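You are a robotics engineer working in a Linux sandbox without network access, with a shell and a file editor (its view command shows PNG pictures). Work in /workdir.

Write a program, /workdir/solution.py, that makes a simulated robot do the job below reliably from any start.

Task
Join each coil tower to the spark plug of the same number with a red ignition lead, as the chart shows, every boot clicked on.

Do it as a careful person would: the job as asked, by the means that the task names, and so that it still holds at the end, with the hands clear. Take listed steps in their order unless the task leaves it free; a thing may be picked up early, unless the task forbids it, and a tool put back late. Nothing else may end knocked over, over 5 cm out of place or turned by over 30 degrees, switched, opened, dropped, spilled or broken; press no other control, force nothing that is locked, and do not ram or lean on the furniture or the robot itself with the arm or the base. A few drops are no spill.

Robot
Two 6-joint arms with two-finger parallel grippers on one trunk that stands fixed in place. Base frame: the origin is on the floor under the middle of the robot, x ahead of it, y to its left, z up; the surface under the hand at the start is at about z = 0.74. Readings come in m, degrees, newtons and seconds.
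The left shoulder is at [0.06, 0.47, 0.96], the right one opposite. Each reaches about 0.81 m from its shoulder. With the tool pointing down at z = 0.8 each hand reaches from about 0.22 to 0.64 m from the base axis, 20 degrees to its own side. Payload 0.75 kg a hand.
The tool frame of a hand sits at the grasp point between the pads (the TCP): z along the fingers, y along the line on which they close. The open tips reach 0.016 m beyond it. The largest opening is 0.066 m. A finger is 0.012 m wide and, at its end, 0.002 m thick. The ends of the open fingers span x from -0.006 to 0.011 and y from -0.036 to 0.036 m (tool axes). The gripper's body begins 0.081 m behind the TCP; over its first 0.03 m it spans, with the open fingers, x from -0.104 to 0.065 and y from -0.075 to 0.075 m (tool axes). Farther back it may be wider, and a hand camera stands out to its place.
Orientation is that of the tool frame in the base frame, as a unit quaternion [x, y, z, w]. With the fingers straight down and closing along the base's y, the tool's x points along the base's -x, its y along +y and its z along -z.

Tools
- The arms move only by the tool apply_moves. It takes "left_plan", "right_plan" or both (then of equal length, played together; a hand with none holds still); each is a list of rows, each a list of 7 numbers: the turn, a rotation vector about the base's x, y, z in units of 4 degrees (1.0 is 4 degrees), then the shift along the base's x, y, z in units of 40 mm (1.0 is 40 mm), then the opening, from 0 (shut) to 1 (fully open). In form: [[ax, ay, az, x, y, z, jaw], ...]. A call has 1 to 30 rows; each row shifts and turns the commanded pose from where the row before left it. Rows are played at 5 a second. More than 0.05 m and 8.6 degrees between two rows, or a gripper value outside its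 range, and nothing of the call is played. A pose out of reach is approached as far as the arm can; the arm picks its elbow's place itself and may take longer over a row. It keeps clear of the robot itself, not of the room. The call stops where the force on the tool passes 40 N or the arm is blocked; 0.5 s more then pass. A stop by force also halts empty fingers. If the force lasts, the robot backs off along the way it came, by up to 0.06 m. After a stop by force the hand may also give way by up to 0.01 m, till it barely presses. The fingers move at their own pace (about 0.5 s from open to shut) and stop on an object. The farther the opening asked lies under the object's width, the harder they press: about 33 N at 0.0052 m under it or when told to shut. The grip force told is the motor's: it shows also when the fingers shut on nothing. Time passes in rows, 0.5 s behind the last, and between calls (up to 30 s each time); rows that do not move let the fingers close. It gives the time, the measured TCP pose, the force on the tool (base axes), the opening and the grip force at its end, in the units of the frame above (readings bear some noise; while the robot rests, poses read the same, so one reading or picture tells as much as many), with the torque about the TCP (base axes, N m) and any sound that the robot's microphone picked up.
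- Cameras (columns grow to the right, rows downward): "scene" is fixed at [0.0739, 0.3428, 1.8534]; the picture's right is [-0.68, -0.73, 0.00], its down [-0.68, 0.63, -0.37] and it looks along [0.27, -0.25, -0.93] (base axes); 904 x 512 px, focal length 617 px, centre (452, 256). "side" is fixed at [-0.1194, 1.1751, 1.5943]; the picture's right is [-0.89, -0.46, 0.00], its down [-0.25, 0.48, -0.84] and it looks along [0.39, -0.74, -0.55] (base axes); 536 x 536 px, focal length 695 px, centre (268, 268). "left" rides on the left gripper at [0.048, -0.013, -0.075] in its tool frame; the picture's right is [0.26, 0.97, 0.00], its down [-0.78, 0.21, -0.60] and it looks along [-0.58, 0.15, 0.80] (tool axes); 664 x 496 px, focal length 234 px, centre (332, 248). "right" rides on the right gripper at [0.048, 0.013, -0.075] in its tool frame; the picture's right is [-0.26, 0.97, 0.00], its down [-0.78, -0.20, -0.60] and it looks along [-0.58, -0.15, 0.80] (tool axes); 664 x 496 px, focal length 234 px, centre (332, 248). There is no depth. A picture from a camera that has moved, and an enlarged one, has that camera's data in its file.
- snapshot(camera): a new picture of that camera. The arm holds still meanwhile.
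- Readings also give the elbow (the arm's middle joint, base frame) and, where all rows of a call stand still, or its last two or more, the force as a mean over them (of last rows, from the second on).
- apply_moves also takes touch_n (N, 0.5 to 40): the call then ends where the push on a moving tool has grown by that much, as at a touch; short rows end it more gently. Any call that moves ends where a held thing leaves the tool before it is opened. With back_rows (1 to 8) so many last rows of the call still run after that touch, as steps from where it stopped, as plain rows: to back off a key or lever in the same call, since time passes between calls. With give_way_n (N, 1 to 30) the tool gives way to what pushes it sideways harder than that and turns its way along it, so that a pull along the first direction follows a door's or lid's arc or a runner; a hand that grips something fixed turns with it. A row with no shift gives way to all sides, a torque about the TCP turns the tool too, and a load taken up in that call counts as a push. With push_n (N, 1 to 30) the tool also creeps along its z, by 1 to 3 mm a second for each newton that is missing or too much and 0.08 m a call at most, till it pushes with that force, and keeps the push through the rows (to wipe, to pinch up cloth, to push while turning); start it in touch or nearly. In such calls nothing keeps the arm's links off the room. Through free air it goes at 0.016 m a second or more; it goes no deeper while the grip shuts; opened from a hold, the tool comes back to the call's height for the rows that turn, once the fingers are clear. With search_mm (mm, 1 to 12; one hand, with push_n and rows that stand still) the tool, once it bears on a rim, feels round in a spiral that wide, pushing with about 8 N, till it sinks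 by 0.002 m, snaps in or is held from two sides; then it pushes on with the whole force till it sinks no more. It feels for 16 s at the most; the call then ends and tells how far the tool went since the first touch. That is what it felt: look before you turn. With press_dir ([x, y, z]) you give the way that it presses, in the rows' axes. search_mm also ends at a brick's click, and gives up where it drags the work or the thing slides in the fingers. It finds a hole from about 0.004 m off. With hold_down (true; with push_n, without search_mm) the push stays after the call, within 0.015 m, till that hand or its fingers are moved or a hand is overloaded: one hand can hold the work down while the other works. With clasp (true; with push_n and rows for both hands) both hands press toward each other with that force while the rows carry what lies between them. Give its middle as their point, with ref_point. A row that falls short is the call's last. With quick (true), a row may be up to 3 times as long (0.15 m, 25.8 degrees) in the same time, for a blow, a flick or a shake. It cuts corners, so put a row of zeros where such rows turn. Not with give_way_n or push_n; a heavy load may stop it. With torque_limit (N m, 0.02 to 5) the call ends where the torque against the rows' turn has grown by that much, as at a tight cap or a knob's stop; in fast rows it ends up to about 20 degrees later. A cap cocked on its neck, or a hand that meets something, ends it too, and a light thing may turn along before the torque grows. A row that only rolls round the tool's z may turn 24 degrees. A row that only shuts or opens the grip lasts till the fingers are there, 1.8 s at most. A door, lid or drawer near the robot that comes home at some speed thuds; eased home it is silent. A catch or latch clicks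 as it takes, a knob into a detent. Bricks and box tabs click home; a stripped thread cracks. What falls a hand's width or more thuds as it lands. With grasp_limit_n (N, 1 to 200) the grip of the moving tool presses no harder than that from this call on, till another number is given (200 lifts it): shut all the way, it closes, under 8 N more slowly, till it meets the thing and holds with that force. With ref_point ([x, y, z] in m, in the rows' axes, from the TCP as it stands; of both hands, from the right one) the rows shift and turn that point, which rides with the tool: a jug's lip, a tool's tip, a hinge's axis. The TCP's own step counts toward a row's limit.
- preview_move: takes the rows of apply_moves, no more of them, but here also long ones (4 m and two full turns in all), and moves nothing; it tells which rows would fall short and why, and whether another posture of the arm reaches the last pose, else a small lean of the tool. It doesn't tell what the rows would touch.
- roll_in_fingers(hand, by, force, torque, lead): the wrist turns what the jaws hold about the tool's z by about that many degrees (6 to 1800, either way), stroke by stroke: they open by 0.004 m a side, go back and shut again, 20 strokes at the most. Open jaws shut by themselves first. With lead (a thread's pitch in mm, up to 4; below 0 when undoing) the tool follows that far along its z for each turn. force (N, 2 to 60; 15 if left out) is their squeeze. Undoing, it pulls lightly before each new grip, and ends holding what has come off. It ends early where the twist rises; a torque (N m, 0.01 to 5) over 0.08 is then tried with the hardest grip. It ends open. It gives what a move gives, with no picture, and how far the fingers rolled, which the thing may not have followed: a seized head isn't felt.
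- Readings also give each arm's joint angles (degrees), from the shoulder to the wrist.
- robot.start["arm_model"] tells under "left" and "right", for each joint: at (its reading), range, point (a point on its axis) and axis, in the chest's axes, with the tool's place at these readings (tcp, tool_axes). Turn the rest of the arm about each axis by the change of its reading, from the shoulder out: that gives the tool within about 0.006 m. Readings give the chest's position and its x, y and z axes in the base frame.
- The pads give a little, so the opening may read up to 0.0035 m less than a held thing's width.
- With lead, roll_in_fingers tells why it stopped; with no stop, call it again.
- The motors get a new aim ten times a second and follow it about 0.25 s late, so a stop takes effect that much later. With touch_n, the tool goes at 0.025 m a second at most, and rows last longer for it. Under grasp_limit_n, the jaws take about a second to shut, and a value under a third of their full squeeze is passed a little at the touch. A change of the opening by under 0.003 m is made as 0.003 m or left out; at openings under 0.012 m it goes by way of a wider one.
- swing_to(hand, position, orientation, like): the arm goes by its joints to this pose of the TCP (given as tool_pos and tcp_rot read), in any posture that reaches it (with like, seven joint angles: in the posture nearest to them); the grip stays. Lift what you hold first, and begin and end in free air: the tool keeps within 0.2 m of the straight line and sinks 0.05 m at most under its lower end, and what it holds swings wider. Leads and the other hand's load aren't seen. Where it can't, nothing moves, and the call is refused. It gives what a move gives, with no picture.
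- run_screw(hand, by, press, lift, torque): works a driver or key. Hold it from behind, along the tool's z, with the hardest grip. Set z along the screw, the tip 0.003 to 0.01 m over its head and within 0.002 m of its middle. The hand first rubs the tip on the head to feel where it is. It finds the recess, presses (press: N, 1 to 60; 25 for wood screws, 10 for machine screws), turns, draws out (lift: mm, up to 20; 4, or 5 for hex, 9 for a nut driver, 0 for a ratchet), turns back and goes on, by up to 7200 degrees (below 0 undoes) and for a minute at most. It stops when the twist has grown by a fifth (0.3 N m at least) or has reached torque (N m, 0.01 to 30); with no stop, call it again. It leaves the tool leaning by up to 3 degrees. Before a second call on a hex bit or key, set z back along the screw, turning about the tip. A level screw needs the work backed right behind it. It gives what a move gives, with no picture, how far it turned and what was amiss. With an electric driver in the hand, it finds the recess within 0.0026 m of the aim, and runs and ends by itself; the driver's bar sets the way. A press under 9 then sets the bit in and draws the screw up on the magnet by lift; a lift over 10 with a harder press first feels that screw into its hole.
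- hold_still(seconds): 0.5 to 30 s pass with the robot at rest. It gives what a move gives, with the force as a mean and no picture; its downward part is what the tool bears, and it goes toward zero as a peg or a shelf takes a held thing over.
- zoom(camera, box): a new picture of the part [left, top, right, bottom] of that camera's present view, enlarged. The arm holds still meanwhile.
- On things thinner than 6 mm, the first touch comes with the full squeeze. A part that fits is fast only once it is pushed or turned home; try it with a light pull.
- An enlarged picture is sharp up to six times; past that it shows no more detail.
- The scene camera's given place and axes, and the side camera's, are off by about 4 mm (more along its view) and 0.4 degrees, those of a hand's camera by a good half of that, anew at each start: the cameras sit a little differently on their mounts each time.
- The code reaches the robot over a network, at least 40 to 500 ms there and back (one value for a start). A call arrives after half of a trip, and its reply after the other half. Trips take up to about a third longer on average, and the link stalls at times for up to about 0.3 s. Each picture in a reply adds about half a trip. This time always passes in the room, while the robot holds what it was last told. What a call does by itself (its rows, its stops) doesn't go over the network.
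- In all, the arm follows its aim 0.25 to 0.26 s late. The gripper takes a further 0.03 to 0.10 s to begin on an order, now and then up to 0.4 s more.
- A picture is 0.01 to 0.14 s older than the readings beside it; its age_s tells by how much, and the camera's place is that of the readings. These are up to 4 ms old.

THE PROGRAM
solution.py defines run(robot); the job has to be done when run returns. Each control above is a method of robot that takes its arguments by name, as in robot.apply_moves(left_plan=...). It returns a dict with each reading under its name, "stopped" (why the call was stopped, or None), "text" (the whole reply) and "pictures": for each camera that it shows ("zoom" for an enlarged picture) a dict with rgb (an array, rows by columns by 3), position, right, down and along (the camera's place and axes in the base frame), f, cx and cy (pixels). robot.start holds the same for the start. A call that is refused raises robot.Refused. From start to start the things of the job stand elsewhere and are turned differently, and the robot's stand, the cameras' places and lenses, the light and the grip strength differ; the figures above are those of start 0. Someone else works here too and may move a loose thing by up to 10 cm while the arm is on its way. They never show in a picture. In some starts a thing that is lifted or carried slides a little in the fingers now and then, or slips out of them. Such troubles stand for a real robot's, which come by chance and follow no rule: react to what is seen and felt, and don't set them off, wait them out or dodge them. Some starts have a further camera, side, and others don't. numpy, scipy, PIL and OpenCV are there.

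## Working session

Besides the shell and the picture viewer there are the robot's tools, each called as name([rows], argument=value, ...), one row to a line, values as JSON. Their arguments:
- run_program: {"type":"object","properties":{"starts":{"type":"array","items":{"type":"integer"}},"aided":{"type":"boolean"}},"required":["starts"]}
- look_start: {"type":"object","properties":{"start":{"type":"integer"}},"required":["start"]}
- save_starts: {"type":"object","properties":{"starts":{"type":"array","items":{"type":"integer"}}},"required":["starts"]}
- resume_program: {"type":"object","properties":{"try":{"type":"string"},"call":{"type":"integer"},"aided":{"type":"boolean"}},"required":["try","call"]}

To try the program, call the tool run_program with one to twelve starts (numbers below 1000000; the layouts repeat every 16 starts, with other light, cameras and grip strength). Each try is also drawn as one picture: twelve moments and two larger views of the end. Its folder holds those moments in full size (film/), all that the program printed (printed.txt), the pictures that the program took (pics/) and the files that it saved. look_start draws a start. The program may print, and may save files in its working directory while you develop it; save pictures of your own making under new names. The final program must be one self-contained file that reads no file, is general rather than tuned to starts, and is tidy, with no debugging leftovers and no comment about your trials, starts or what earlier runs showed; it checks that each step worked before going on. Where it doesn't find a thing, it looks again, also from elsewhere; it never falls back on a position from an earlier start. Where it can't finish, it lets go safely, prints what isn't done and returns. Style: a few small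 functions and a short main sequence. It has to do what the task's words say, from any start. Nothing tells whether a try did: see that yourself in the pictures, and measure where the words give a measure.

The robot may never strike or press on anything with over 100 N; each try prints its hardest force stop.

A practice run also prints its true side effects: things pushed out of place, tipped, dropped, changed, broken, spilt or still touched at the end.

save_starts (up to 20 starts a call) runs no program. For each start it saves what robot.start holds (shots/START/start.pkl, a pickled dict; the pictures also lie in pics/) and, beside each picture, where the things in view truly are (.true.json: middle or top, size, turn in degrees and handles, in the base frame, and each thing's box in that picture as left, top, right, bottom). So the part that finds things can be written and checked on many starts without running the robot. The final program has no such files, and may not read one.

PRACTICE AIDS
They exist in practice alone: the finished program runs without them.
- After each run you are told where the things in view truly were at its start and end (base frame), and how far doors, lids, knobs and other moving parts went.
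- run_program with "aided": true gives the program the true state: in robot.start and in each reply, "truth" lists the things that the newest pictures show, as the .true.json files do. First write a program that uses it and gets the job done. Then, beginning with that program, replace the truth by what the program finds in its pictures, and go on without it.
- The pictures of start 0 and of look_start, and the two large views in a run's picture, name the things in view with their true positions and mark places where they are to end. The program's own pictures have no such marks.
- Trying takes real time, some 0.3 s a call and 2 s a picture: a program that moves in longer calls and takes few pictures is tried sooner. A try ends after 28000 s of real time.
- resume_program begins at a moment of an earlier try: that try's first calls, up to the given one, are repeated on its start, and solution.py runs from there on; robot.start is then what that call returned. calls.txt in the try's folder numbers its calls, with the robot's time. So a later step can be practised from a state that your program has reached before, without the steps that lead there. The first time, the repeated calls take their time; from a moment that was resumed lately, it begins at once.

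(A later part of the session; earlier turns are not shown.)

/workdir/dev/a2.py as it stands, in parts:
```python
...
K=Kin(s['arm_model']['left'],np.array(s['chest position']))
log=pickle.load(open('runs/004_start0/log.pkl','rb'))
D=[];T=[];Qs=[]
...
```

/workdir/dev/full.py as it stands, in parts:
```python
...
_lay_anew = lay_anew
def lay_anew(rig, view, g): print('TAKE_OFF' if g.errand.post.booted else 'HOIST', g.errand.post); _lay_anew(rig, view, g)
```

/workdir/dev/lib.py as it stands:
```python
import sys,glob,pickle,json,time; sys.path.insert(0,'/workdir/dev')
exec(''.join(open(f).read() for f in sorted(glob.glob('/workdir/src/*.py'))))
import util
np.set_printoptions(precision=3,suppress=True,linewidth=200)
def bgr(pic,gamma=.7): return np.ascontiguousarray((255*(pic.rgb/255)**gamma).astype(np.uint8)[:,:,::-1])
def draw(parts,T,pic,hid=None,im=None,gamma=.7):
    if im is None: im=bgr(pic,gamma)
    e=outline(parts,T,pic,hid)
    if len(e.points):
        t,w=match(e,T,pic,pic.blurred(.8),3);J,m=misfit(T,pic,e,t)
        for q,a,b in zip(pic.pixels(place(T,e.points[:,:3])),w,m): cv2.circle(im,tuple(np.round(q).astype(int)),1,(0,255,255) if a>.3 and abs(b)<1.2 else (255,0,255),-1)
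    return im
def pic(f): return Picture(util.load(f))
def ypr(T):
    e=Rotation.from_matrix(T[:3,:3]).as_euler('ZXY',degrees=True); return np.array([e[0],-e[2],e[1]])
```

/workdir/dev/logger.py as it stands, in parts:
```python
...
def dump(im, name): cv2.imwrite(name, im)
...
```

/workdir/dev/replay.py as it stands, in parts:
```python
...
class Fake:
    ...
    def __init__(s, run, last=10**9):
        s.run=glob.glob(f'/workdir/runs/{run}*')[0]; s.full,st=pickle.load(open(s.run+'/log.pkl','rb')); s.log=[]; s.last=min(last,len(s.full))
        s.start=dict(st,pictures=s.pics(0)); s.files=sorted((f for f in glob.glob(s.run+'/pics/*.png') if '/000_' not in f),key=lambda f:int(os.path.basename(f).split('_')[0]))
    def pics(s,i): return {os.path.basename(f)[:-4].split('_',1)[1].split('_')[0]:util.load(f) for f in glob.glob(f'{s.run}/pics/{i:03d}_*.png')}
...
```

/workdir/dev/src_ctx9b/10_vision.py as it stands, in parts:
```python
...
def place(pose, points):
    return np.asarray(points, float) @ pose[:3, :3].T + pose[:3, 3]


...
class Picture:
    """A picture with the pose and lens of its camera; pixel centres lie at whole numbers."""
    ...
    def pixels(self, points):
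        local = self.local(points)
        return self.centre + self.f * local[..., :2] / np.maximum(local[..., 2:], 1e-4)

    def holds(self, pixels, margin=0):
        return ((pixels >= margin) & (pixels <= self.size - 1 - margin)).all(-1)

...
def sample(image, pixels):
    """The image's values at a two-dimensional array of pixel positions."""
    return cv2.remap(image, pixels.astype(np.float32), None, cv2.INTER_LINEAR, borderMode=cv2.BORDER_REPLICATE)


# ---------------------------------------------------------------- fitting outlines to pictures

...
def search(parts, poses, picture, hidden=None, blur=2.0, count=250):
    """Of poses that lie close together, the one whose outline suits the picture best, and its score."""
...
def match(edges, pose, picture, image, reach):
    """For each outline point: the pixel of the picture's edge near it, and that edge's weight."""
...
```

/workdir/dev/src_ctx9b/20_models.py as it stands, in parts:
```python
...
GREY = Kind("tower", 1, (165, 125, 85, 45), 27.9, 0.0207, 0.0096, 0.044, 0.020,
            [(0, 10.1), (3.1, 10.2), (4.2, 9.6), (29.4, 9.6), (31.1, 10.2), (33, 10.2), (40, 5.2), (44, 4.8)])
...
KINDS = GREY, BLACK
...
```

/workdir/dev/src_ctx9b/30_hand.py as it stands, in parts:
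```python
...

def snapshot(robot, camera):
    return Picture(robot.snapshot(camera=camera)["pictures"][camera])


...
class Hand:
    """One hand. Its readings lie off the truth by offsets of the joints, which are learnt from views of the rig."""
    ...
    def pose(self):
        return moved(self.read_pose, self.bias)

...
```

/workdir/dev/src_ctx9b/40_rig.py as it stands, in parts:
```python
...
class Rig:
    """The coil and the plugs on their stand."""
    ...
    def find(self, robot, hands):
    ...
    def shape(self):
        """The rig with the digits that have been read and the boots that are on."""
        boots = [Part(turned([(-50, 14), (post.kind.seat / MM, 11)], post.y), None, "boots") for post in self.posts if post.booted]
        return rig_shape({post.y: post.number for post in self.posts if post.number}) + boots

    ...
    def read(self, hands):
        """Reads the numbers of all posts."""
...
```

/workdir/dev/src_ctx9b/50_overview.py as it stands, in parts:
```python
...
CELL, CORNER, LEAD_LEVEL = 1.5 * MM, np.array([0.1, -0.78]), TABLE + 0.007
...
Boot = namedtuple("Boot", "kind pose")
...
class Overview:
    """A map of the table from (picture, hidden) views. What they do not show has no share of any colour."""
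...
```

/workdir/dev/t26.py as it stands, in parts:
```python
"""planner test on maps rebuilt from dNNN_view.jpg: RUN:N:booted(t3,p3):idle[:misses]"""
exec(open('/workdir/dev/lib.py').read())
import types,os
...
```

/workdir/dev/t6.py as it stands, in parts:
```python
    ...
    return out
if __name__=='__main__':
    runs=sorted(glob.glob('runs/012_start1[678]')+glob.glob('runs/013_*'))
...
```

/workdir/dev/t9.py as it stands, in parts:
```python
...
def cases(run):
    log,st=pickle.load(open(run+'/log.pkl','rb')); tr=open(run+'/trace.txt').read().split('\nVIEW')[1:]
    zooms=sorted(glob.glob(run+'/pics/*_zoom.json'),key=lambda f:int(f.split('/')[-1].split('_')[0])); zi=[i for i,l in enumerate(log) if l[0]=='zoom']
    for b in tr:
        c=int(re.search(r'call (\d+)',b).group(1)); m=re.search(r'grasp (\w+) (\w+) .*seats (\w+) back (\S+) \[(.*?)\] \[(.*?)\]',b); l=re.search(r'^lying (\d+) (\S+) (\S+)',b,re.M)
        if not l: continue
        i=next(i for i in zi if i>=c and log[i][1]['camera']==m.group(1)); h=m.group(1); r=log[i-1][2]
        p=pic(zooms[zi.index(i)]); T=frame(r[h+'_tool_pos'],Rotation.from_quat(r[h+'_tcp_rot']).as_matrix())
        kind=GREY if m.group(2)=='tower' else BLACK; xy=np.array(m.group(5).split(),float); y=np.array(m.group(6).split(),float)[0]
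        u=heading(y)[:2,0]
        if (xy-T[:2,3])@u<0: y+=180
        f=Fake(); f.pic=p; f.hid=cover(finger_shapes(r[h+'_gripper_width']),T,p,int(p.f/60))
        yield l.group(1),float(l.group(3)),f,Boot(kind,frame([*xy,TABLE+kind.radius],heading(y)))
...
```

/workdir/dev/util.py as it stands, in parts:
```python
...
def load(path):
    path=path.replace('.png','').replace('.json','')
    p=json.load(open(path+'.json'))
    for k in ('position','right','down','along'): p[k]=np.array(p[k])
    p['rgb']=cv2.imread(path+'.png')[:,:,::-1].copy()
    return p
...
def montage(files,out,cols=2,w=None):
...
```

View /workdir/pics/m.png

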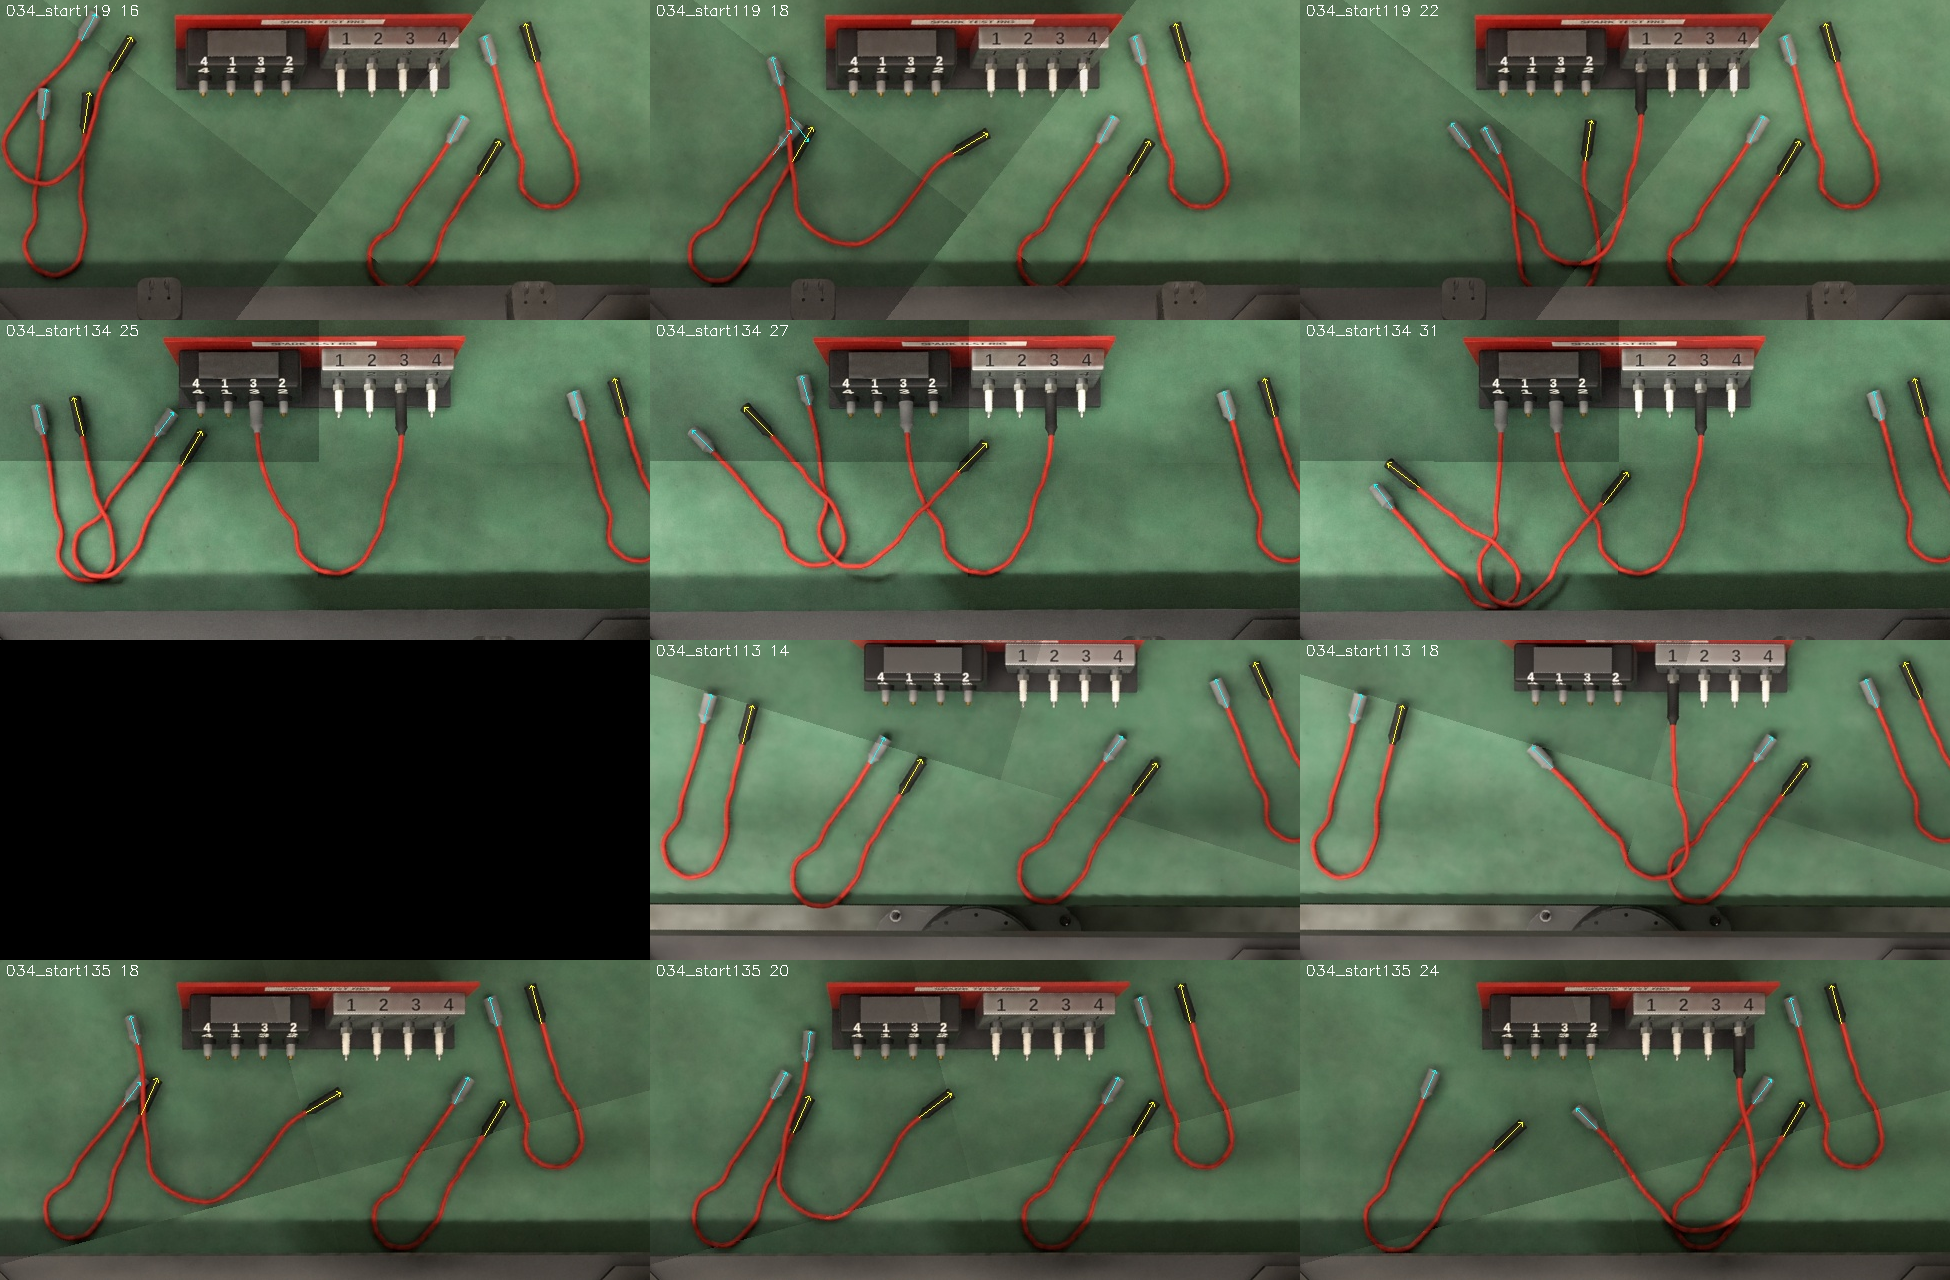

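```bash
cd /workdir && mkdir -p dev/pairs && cat > dev/t27.py <<'E'
"""builds partner cases from the view jpgs of older runs"""
exec(open('/workdir/dev/lib.py').read())
import types,os,re
def note(*a): pass
for run in sorted(glob.glob('/workdir/runs/03[123]_*')):
    name=os.path.basename(run); start=int(run.split('start')[1])
    if not os.path.exists(f'/workdir/shots/{start}/start.pkl') or not os.path.exists(run+'/trace.txt'): continue
    st=pickle.load(open(f'/workdir/shots/{start}/start.pkl','rb')); robot=types.SimpleNamespace(start=st,snapshot=lambda camera:st)
    hands=[Hand(robot,k) for k in('left','right')]; rig=Rig(); rig.find(robot,hands)
    for p,k in zip(rig.posts,(4,1,3,2,1,2,3,4)): p.number=k
    lines=open(run+'/trace.txt').read().split('\n')
    for i,l in enumerate(lines):
        m=re.match(r'partner (\d+) \[(.*?)\] totals \[(.*?)\]',l)
        if not m: continue
        n=int(m[1]); tot=np.array(m[3].split(),float)
        if len(tot)<3: continue
        off=lines[i+1].startswith('TAKE_OFF'); g=lines[i+1+off]; m=re.match(r'grasp . (\w+) (\d)',g)
        if not m: print('skip',name,n,g); continue
        anchor=next(p for p in rig.posts if p.number==int(m[2]) and (p.kind.name==m[1])==off)
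        xy=None if off else np.array(re.findall(r'\[(.*?)\]',g)[int('wish' in g)].split(),float)
        c=cv2.imread(f'{run}/d{n-1:03d}_view.jpg'); f=c.astype(int)
        c=cv2.inpaint(c,cv2.dilate(((f[...,1]>165)&((f[...,1]-f[...,2]>45)&(f[...,0]>f[...,1]-25)|(f[...,1]-f[...,0]>60)&(f[...,2]>f[...,1]-25))).astype(np.uint8),np.ones((3,3))),2,cv2.INPAINT_TELEA)
        im=np.zeros((520,1040,3),np.uint8); im[130:500,120:-120]=c; im=np.ascontiguousarray(im[::-1,::-1,::-1])
        p=Picture(st['pictures']['scene']); p.f*=2; p.centre=p.centre*2; p.size=p.size*2
        G=np.array([[100,100],[100,900],[400,100],[400,900.]]); H=cv2.getPerspectiveTransform(np.float32(G[:,::-1]),np.float32(p.pixels(np.c_[G*CELL+CORNER,[LEAD_LEVEL]*4])))
        p.rgb=np.float32(cv2.warpPerspective(im,H,tuple(p.size))); view=Overview([(p,np.zeros(p.size[::-1],bool))],rig)
        pickle.dump(dict(layers=view.layers.astype(np.float16),eye=view.eye,boots=[(b.kind.name,b.pose) for b in view.boots],anchor=(anchor.kind.name,anchor.seated),
            totals=tot,chosen=xy,image=cv2.imencode('.jpg',im[...,::-1])[1],count=len(tot)-1),open(f'/workdir/dev/pairs/{name}_{n:03d}.pkl','wb'))
        print(name,n,anchor,tot,xy,flush=True)
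E
cat > dev/t27b.py <<'E'
"""builds partner cases from the saved pictures of a run"""
exec(open('/workdir/dev/lib.py').read())
import types,os,re
def note(*a): pass
for run in sorted(glob.glob(f'/workdir/runs/{sys.argv[1]}_*')):
    name=os.path.basename(run); log,st=pickle.load(open(run+'/log.pkl','rb'))
    st['pictures']={os.path.basename(f)[4:-4]:util.load(f) for f in glob.glob(run+'/pics/000_*.png')}
    files=sorted((f for f in glob.glob(run+'/pics/*.png') if '/000_' not in f),key=lambda f:int(os.path.basename(f).split('_')[0]))
    shot=[i+1 for i,e in enumerate(log) if e[0] in('zoom','snapshot')]; files=dict(zip(shot,files))
    robot=types.SimpleNamespace(start=st,snapshot=lambda camera:st)
    hands=[Hand(robot,k) for k in('left','right')]; rig=Rig(); rig.find(robot,hands)
    for p,k in zip(rig.posts,(4,1,3,2,1,2,3,4)): p.number=k
    lines=open(run+'/trace.txt').read().split('\n')
    for i,l in enumerate(lines):
        m=re.match(r'partner (\d+) \[(.*?)\] totals \[(.*?)\]',l)
        if not m: continue
        n=int(m[1]); tot=np.array(m[3].split(),float); call=int(re.search(r'call (\d+)',lines[i-1])[1])
        if len(tot)<3: continue
        off=lines[i+1].startswith('TAKE_OFF'); g=lines[i+1+off]; m=re.match(r'grasp . (\w+) (\d)',g)
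        if not m: print('skip',name,n,g); continue
        anchor=next(p for p in rig.posts if p.number==int(m[2]) and (p.kind.name==m[1])==off)
        xy=None if off else np.array(re.findall(r'\[(.*?)\]',g)[int('wish' in g)].split(),float)
        ps=[pic(files[c]) for c in range(call-3,call+1)]
        view=Overview([(p,np.zeros(p.size[::-1],bool)) for p in ps],rig)
        grid = np.mgrid[:520, :1040].transpose(1, 2, 0) * CELL + CORNER; im = np.zeros((520, 1040, 3), np.uint8)
        for p in ps:
            px = p.pixels(np.dstack([grid, np.full(grid.shape[:2], LEAD_LEVEL)])); m = p.holds(px, -1); im[m] = sample(p.rgb, px)[m][:, ::-1]
        pickle.dump(dict(layers=view.layers.astype(np.float16),eye=view.eye,boots=[(b.kind.name,b.pose) for b in view.boots],anchor=(anchor.kind.name,anchor.seated),
            totals=tot,chosen=xy,image=cv2.imencode('.png',im)[1],count=len(tot)-1),open(f'/workdir/dev/pairs/{name}_{n:03d}.pkl','wb'))
        print(name,n,anchor,tot,xy,flush=True)
E
grep -n "def enlarged" -A16 src/*.py | cut -d- -f3- ; (python3 dev/t27.py > dev/t27.txt 2>&1 &) ; time python3 dev/t27b.py 034 | cut -c1-120; sleep 100; wc -l dev/t27.txt; tail -3 dev/t27.txt
```

```text
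src/30_hand.py:37:def enlarged(robot, camera, lens, pixel, zoom):
    half = lens.size / zoom / 2
    centre = np.clip(pixel, half, lens.size - half)
    box = [int(value) for value in np.r_[centre - half, centre + half]]
    return Picture(robot.zoom(camera=camera, box=box)["pictures"]["zoom"])


class Hand:
    """One hand. Its readings lie off the truth by offsets of the joints, which are learnt from views of the rig."""

    def __init__(self, robot, name):
        self.robot, self.name, self.reply, self.snapped = robot, name, robot.start, False
        self.side = 1 if name == "left" else -1
        self.shoulder = np.array([0.06, 0.47 * self.side, 0.96])
        self.jaw, self.lead, self.trim = min(1.0, self.opening / FULL_OPENING), np.zeros(6), np.zeros(6)
        self.offsets, self.doubt = np.zeros(10), OFFSET_DOUBT
        self.model = robot.start["arm_model"][name]
034_start111 19 tower 3 [  0.   68.8 105.8  73.8  56.7] [ 0.47 -0.18]
034_start111 38 tower 2 [ 0.  72.7 73.4 56.3] [ 0.4  -0.25]
034_start111 50 tower 4 [ 0.   8.6 56.1] [ 0.39 -0.06]
034_start113 19 plug 1 [ 0.  13.4 56.5 74.  56.8] [0.45 0.1 ]
034_start113 28 tower 3 [73.9  0.  73.1 56.4] [ 0.42 -0.24]
034_start113 39 tower 4 [ 0.  77.7 56. ] [ 0.43 -0.06]
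034_start116 25 tower 4 [98.5 79.3  0.  87.3 55.4] [ 0.41 -0.08]
034_start116 34 tower 2 [73.8  0.  71.6 55.9] [0.35 0.21]
034_start116 48 tower 1 [ 0.  36.8 55.7] [0.34 0.29]
034_start119 23 plug 1 [ 0.   4.2 74.6 90.1 56.2] [0.42 0.17]
034_start119 32 tower 4 [ 0.  74.7 57.8 56. ] [ 0.44 -0.02]
034_start119 43 plug 3 [ 0.  60.1 56.4] [0.36 0.02]
034_start122 19 tower 3 [61.6 52.4 29.2  0.  56.1] [ 0.44 -0.23]
034_start122 30 tower 4 [65.3 77.1  0.  56.2] [ 0.41 -0.07]
034_start122 41 plug 2 [67.8  0.  56.4] [ 0.51 -0.05]
034_start123 19 tower 3 [109.8  63.   80.6   0.   56.4] [ 0.44 -0.2 ]
034_start123 30 tower 4 [ 0.  87.7 87.9 56.2] [ 0.4  -0.05]
034_start123 34 tower 4 [82.3 63.3  0.  56.7] [ 0.4  -0.21]
034_start123 45 plug 2 [76.3  0.  56.5] [ 0.51 -0.07]
034_start127 19 tower 3 [ 68.9   0.  105.5  72.2  56. ] [ 0.48 -0.18]
034_start127 38 tower 2 [ 0.  70.4 69.2 56.3] [ 0.41 -0.24]
034_start127 47 plug 1 [ 0.  60.8 39.3] [0.39 0.08]
034_start127 50 plug 1 [ 0.  74.4 56. ] [0.38 0.11]
034_start134 21 tower 3 [75.   0.  99.5 83.2 55.9] [ 0.38 -0.2 ]
034_start134 32 tower 4 [  3.4   0.  106.7  56. ] [ 0.38 -0.04]
034_start134 35 tower 4 [ 1.2  0.  98.6 55.8] [ 0.38 -0.09]
034_start134 38 tower 4 [  0.    0.7 102.2  55.6] [ 0.42 -0.06]
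034_start134 41 tower 4 [ 0.   1.2 98.7 55.9] [ 0.38 -0.09]
034_start134 52 tower 1 [ 0.  72.9 56.1] [ 0.37 -0.05]
034_start135 25 plug 4 [ 0.  62.2 49.7 10.  57. ] [0.39 0.04]
034_start135 36 tower 1 [51.9 35.6  0.  56. ] [ 0.39 -0.03]
034_start135 47 plug 3 [ 0.  65.9 56.7] [0.34 0.03]
034_start139 19 tower 3 [109.8   0.   79.7  63.8  56.1] [ 0.44 -0.2 ]
034_start139 30 tower 4 [88.5  0.  88.7 55.6] [ 0.41 -0.06]
034_start139 41 plug 2 [ 0.  76.8 56.4] [ 0.53 -0.06]
85 dev/t27.txt
033_start123 43 plug 2 [77.4  0.  56.6] None
033_start123 63 tower 2 [77.4  0.  56. ] [ 0.49 -0.08]
033_start123 67 tower 2 [78.7  0.  55.9] [ 0.45 -0.15]
real	1m4.698s
user	1m2.617s
sys	0m1.322s
```

```bash
cd /workdir && cat > dev/t28.py <<'E'
exec(open('/workdir/dev/lib.py').read())
import os
def note(*a): pass
def kind_of(n): return next(k for k in KINDS if k.name==n)
def load(f):
    d=pickle.load(open(f,'rb')); d['name']=os.path.basename(f)[:-4].replace('_start','_')
    d['boots']=[Boot(kind_of(n),p) for n,p in d['boots']]; d['anchor']=Boot(kind_of(d['anchor'][0]),d['anchor'][1]); d['margin']=np.sort(d['totals'])[1]
    return d
def files(): return sorted(glob.glob('/workdir/dev/pairs/*.pkl'))
C=lambda p: tuple(int(v) for v in np.round((np.asarray(p)[:2] - CORNER) / CELL)[::-1])
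def shown(d,paths=(),text=''):
    im=cv2.imdecode(d['image'],1)
    if d['chosen'] is not None: cv2.circle(im,C(d['chosen']),8,(255,255,255))
    cv2.circle(im,C(d['anchor'].pose[:2,3]),8,(0,255,255))
    for b in d['boots']: cv2.line(im,C(place(b.pose,[-b.kind.length,0,0])),C(b.pose[:3,3]),(255,255,0) if b.kind is GREY else (0,255,255))
    for p,c in zip(paths,[(255,255,255),(255,0,0),(0,0,0),(255,255,0),(0,255,255)]): cv2.polylines(im,[np.array([C(q) for q in p])],False,c,1)
    im=np.ascontiguousarray(im[::-1,::-1][200:500,250:-310]); cv2.putText(im,f"{d['name']} {d['margin']:.0f} {text}",(4,14),0,.5,(255,255,255)); return im
if __name__=='__main__':
    ims=[]
    for f in files():
        d=load(f)
        if d['margin']<30: ims.append(shown(d)); print(d['name'],d['totals'],d['chosen'],[(b.pose[:2,3].round(2).tolist()) for b in d['boots'] if b.kind is not d['anchor'].kind])
    print(len(ims)); util.montage(ims[:20],'/workdir/pics/m.png',4,480); util.montage(ims[20:],'/workdir/pics/m2.png',4,480)
E
python3 dev/t28.py
```

```text
031_80_019 [ 0.  87.  44.4 23.6 56.1] [0.42 0.23] [[0.49, -0.12], [0.59, -0.17], [0.6, 0.53], [0.42, 0.23], [0.52, -0.01]]
031_80_028 [ 0.  38.6 14.7 55.6] [0.37 0.2 ] [[0.59, -0.17], [0.49, -0.12], [0.52, 0.12], [0.52, 0.03], [0.37, 0.2], [0.52, -0.01]]
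031_85_052 [ 0.   4.1 24.1] [ 0.36 -0.24] [[0.36, -0.24], [0.45, 0.06], [0.45, 0.11], [0.46, 0.15], [0.45, -0.2], [0.45, -0.11], [0.45, -0.15], [0.45, -0.06]]
032_103_023 [61.2  0.  74.  12.8 56.3] [0.43 0.18] [[0.43, 0.18], [0.42, -0.25], [0.42, 0.21], [0.54, -0.29], [0.45, -0.07]]
032_95_032 [ 0.   0.7 98.6 55.7] [ 0.39 -0.05] [[0.39, -0.05], [0.45, 0.35], [0.51, -0.4]]
032_95_035 [ 0.1  0.  89.7 55.7] [0.45 0.35] [[0.37, -0.11], [0.51, -0.4], [0.45, 0.35]]
032_95_038 [ 0.   0.4 90.  56. ] [ 0.36 -0.11] [[0.47, 0.3], [0.36, -0.11], [0.51, -0.4]]
032_95_041 [ 0.4  0.  79.1 55.8] [0.44 0.3 ] [[0.35, -0.19], [0.44, 0.3], [0.51, -0.4]]
032_95_044 [ 0.   0.7 79.6 55.8] [ 0.35 -0.18] [[0.47, 0.24], [0.35, -0.18], [0.51, -0.41]]
032_95_047 [ 0.   0.2 69.7 55.7] None [[0.45, 0.27], [0.42, -0.22], [0.51, -0.4]]
032_97_019 [ 0.  76.8  7.9 57.2 56.7] [0.42 0.09] [[0.45, -0.26], [0.42, 0.08], [0.51, 0.36], [0.54, -0.4], [0.49, -0.12]]
033_112_019 [ 0.  45.5 87.9 23.3 56.2] [0.43 0.22] [[0.43, 0.22], [0.6, -0.18], [0.5, -0.12], [0.6, 0.53], [0.52, -0.01]]
033_112_028 [ 0.  38.1 15.  55.8] [0.37 0.19] [[0.6, -0.18], [0.37, 0.19], [0.5, -0.12], [0.52, 0.11], [0.52, 0.03], [0.52, -0.02]]
033_112_050 [ 0.   6.7 56. ] [0.37 0.08] [[0.35, 0.04], [0.52, 0.16], [0.52, 0.2], [0.52, 0.11], [0.52, -0.11], [0.52, -0.06], [0.52, 0.03], [0.52, -0.02]]
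033_118_032 [  3.6   0.  108.2  56. ] [ 0.38 -0.04] [[0.52, -0.48], [0.41, 0.31], [0.38, -0.04]]
033_118_035 [  1.2   0.  100.   56. ] [ 0.37 -0.09] [[0.52, -0.48], [0.4, 0.3], [0.37, -0.09]]
033_118_038 [  0.    1.2 103.8  56. ] [ 0.42 -0.06] [[0.4, 0.31], [0.52, -0.48], [0.42, -0.05]]
033_118_041 [  1.    0.  100.7  55.6] [ 0.37 -0.09] [[0.4, 0.31], [0.52, -0.48], [0.37, -0.09]]
033_119_025 [ 0.5  0.  69.9 94.1 56.6] [0.42 0.22] [[0.42, 0.18], [0.43, -0.25], [0.55, -0.28], [0.42, 0.22], [0.46, -0.06]]
033_119_028 [ 3.   0.  58.8 79.  56.6] [0.44 0.24] [[0.41, 0.15], [0.43, -0.25], [0.43, 0.24], [0.55, -0.28], [0.46, -0.06]]
033_119_031 [ 3.   0.  57.9 77.6 56.5] [0.42 0.27] [[0.41, 0.15], [0.42, 0.27], [0.43, -0.25], [0.55, -0.28], [0.46, -0.06]]
033_119_034 [ 0.  59.1 80.1  3.9 56.6] [0.49 0.22] [[0.43, -0.25], [0.49, 0.22], [0.55, -0.28], [0.41, 0.14], [0.46, -0.06]]
033_119_037 [58.6 80.1  0.   3.3 56.4] None [[0.43, -0.25], [0.55, -0.28], [0.49, 0.21], [0.41, 0.14], [0.46, -0.06]]
033_119_039 [58.7 78.9  0.   2.3 56.2] None [[0.43, -0.25], [0.55, -0.28], [0.49, 0.21], [0.42, 0.14], [0.46, -0.06]]
033_119_045 [ 0.  49.7  9.7 16.1 56.9] [0.39 0.04] [[0.39, 0.04], [0.43, -0.25], [0.55, -0.28], [0.35, -0.26], [0.46, -0.2]]
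033_119_054 [22.1 49.   0.  55.7] [ 0.39 -0.18] [[0.35, -0.26], [0.55, -0.28], [0.38, -0.18], [0.46, 0.15], [0.46, -0.06], [0.46, -0.2]]
033_119_073 [ 3.1  0.  56.4] [ 0.42 -0.03] [[0.42, 0.02], [0.46, 0.1], [0.46, 0.15], [0.46, -0.2], [0.46, -0.16], [0.41, -0.04], [0.46, -0.06]]
033_119_076 [ 9.5  0.  56.3] [ 0.42 -0.04] [[0.42, 0.03], [0.46, 0.1], [0.46, 0.15], [0.46, -0.2], [0.46, -0.16], [0.46, -0.06], [0.4, -0.04], [0.39, -0.03]]
033_119_079 [ 3.9  0.  56.2] [ 0.42 -0.04] [[0.43, 0.03], [0.46, 0.1], [0.46, 0.15], [0.42, -0.04], [0.46, -0.16], [0.46, -0.2], [0.46, -0.06]]
033_119_082 [ 3.9  0.  56. ] [ 0.42 -0.03] [[0.43, 0.03], [0.46, 0.1], [0.46, 0.15], [0.46, -0.16], [0.46, -0.2], [0.46, -0.06], [0.42, -0.04]]
033_119_085 [ 2.5  0.  56.1] [ 0.42 -0.03] [[0.42, 0.04], [0.46, 0.15], [0.46, 0.1], [0.42, -0.03], [0.46, -0.2], [0.46, -0.06], [0.46, -0.16]]
033_119_088 [ 3.5  0.  56.1] None [[0.42, 0.03], [0.42, -0.03], [0.46, 0.1], [0.46, 0.15], [0.46, -0.06], [0.46, -0.2], [0.46, -0.16]]
033_119_096 [20.8  0.  53.7] None [[0.39, -0.25], [0.46, 0.1], [0.46, 0.15], [0.46, -0.15], [0.44, -0.06], [0.46, -0.2], [0.18, -0.3]]
033_119_123 [12.   0.  56.3] [0.42 0.03] [[0.35, -0.07], [0.42, 0.03], [0.46, 0.15], [0.46, 0.1], [0.46, -0.06], [0.46, -0.16], [0.46, -0.2]]
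033_119_134 [ 0.   2.7 56.7] [0.37 0.02] [[0.37, 0.02], [0.46, 0.15], [0.46, 0.1], [0.46, 0.06], [0.46, -0.15], [0.46, -0.06], [0.46, -0.11], [0.46, -0.2], [0.38, 0.0]]
033_119_137 [ 0.   2.1 56.3] [0.37 0.02] [[0.37, 0.02], [0.46, 0.15], [0.46, 0.1], [0.46, 0.06], [0.46, -0.15], [0.46, -0.06], [0.46, -0.2], [0.46, -0.11], [0.38, 0.0]]
033_119_140 [ 0.   2.3 56.6] [0.37 0.02] [[0.37, 0.02], [0.46, 0.1], [0.46, 0.15], [0.46, 0.06], [0.46, -0.15], [0.46, -0.06], [0.46, -0.11], [0.46, -0.2], [0.38, 0.0]]
033_119_143 [ 0.   2.2 56.4] [0.37 0.02] [[0.37, 0.02], [0.46, 0.15], [0.46, 0.1], [0.46, 0.06], [0.46, -0.15], [0.46, -0.06], [0.46, -0.11], [0.46, -0.2], [0.38, 0.0]]
034_111_050 [ 0.   8.6 56.1] [ 0.39 -0.06] [[0.39, -0.06], [0.46, 0.34]]
034_113_019 [ 0.  13.4 56.5 74.  56.8] [0.45 0.1 ] [[0.45, 0.1], [0.46, -0.26], [0.55, -0.4], [0.53, 0.36], [0.51, -0.11]]
034_119_023 [ 0.   4.2 74.6 90.1 56.2] [0.42 0.17] [[0.42, 0.17], [0.42, 0.22], [0.43, -0.25], [0.55, -0.28], [0.46, -0.06]]
034_122_019 [61.6 52.4 29.2  0.  56.1] [ 0.44 -0.23] [[0.6, 0.33], [0.58, -0.36], [0.47, 0.14], [0.44, -0.23]]
034_134_032 [  3.4   0.  106.7  56. ] [ 0.38 -0.04] [[0.39, 0.32], [0.38, -0.04], [0.52, -0.47]]
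034_134_035 [ 1.2  0.  98.6 55.8] [ 0.38 -0.09] [[0.39, 0.31], [0.38, -0.09], [0.52, -0.47]]
034_134_038 [  0.    0.7 102.2  55.6] [ 0.42 -0.06] [[0.42, -0.06], [0.39, 0.31], [0.52, -0.47]]
034_134_041 [ 0.   1.2 98.7 55.9] [ 0.38 -0.09] [[0.38, -0.09], [0.39, 0.31], [0.52, -0.47]]
034_135_025 [ 0.  62.2 49.7 10.  57. ] [0.39 0.04] [[0.39, 0.04], [0.44, 0.25], [0.43, -0.25], [0.55, -0.29], [0.46, -0.21]]
47
```

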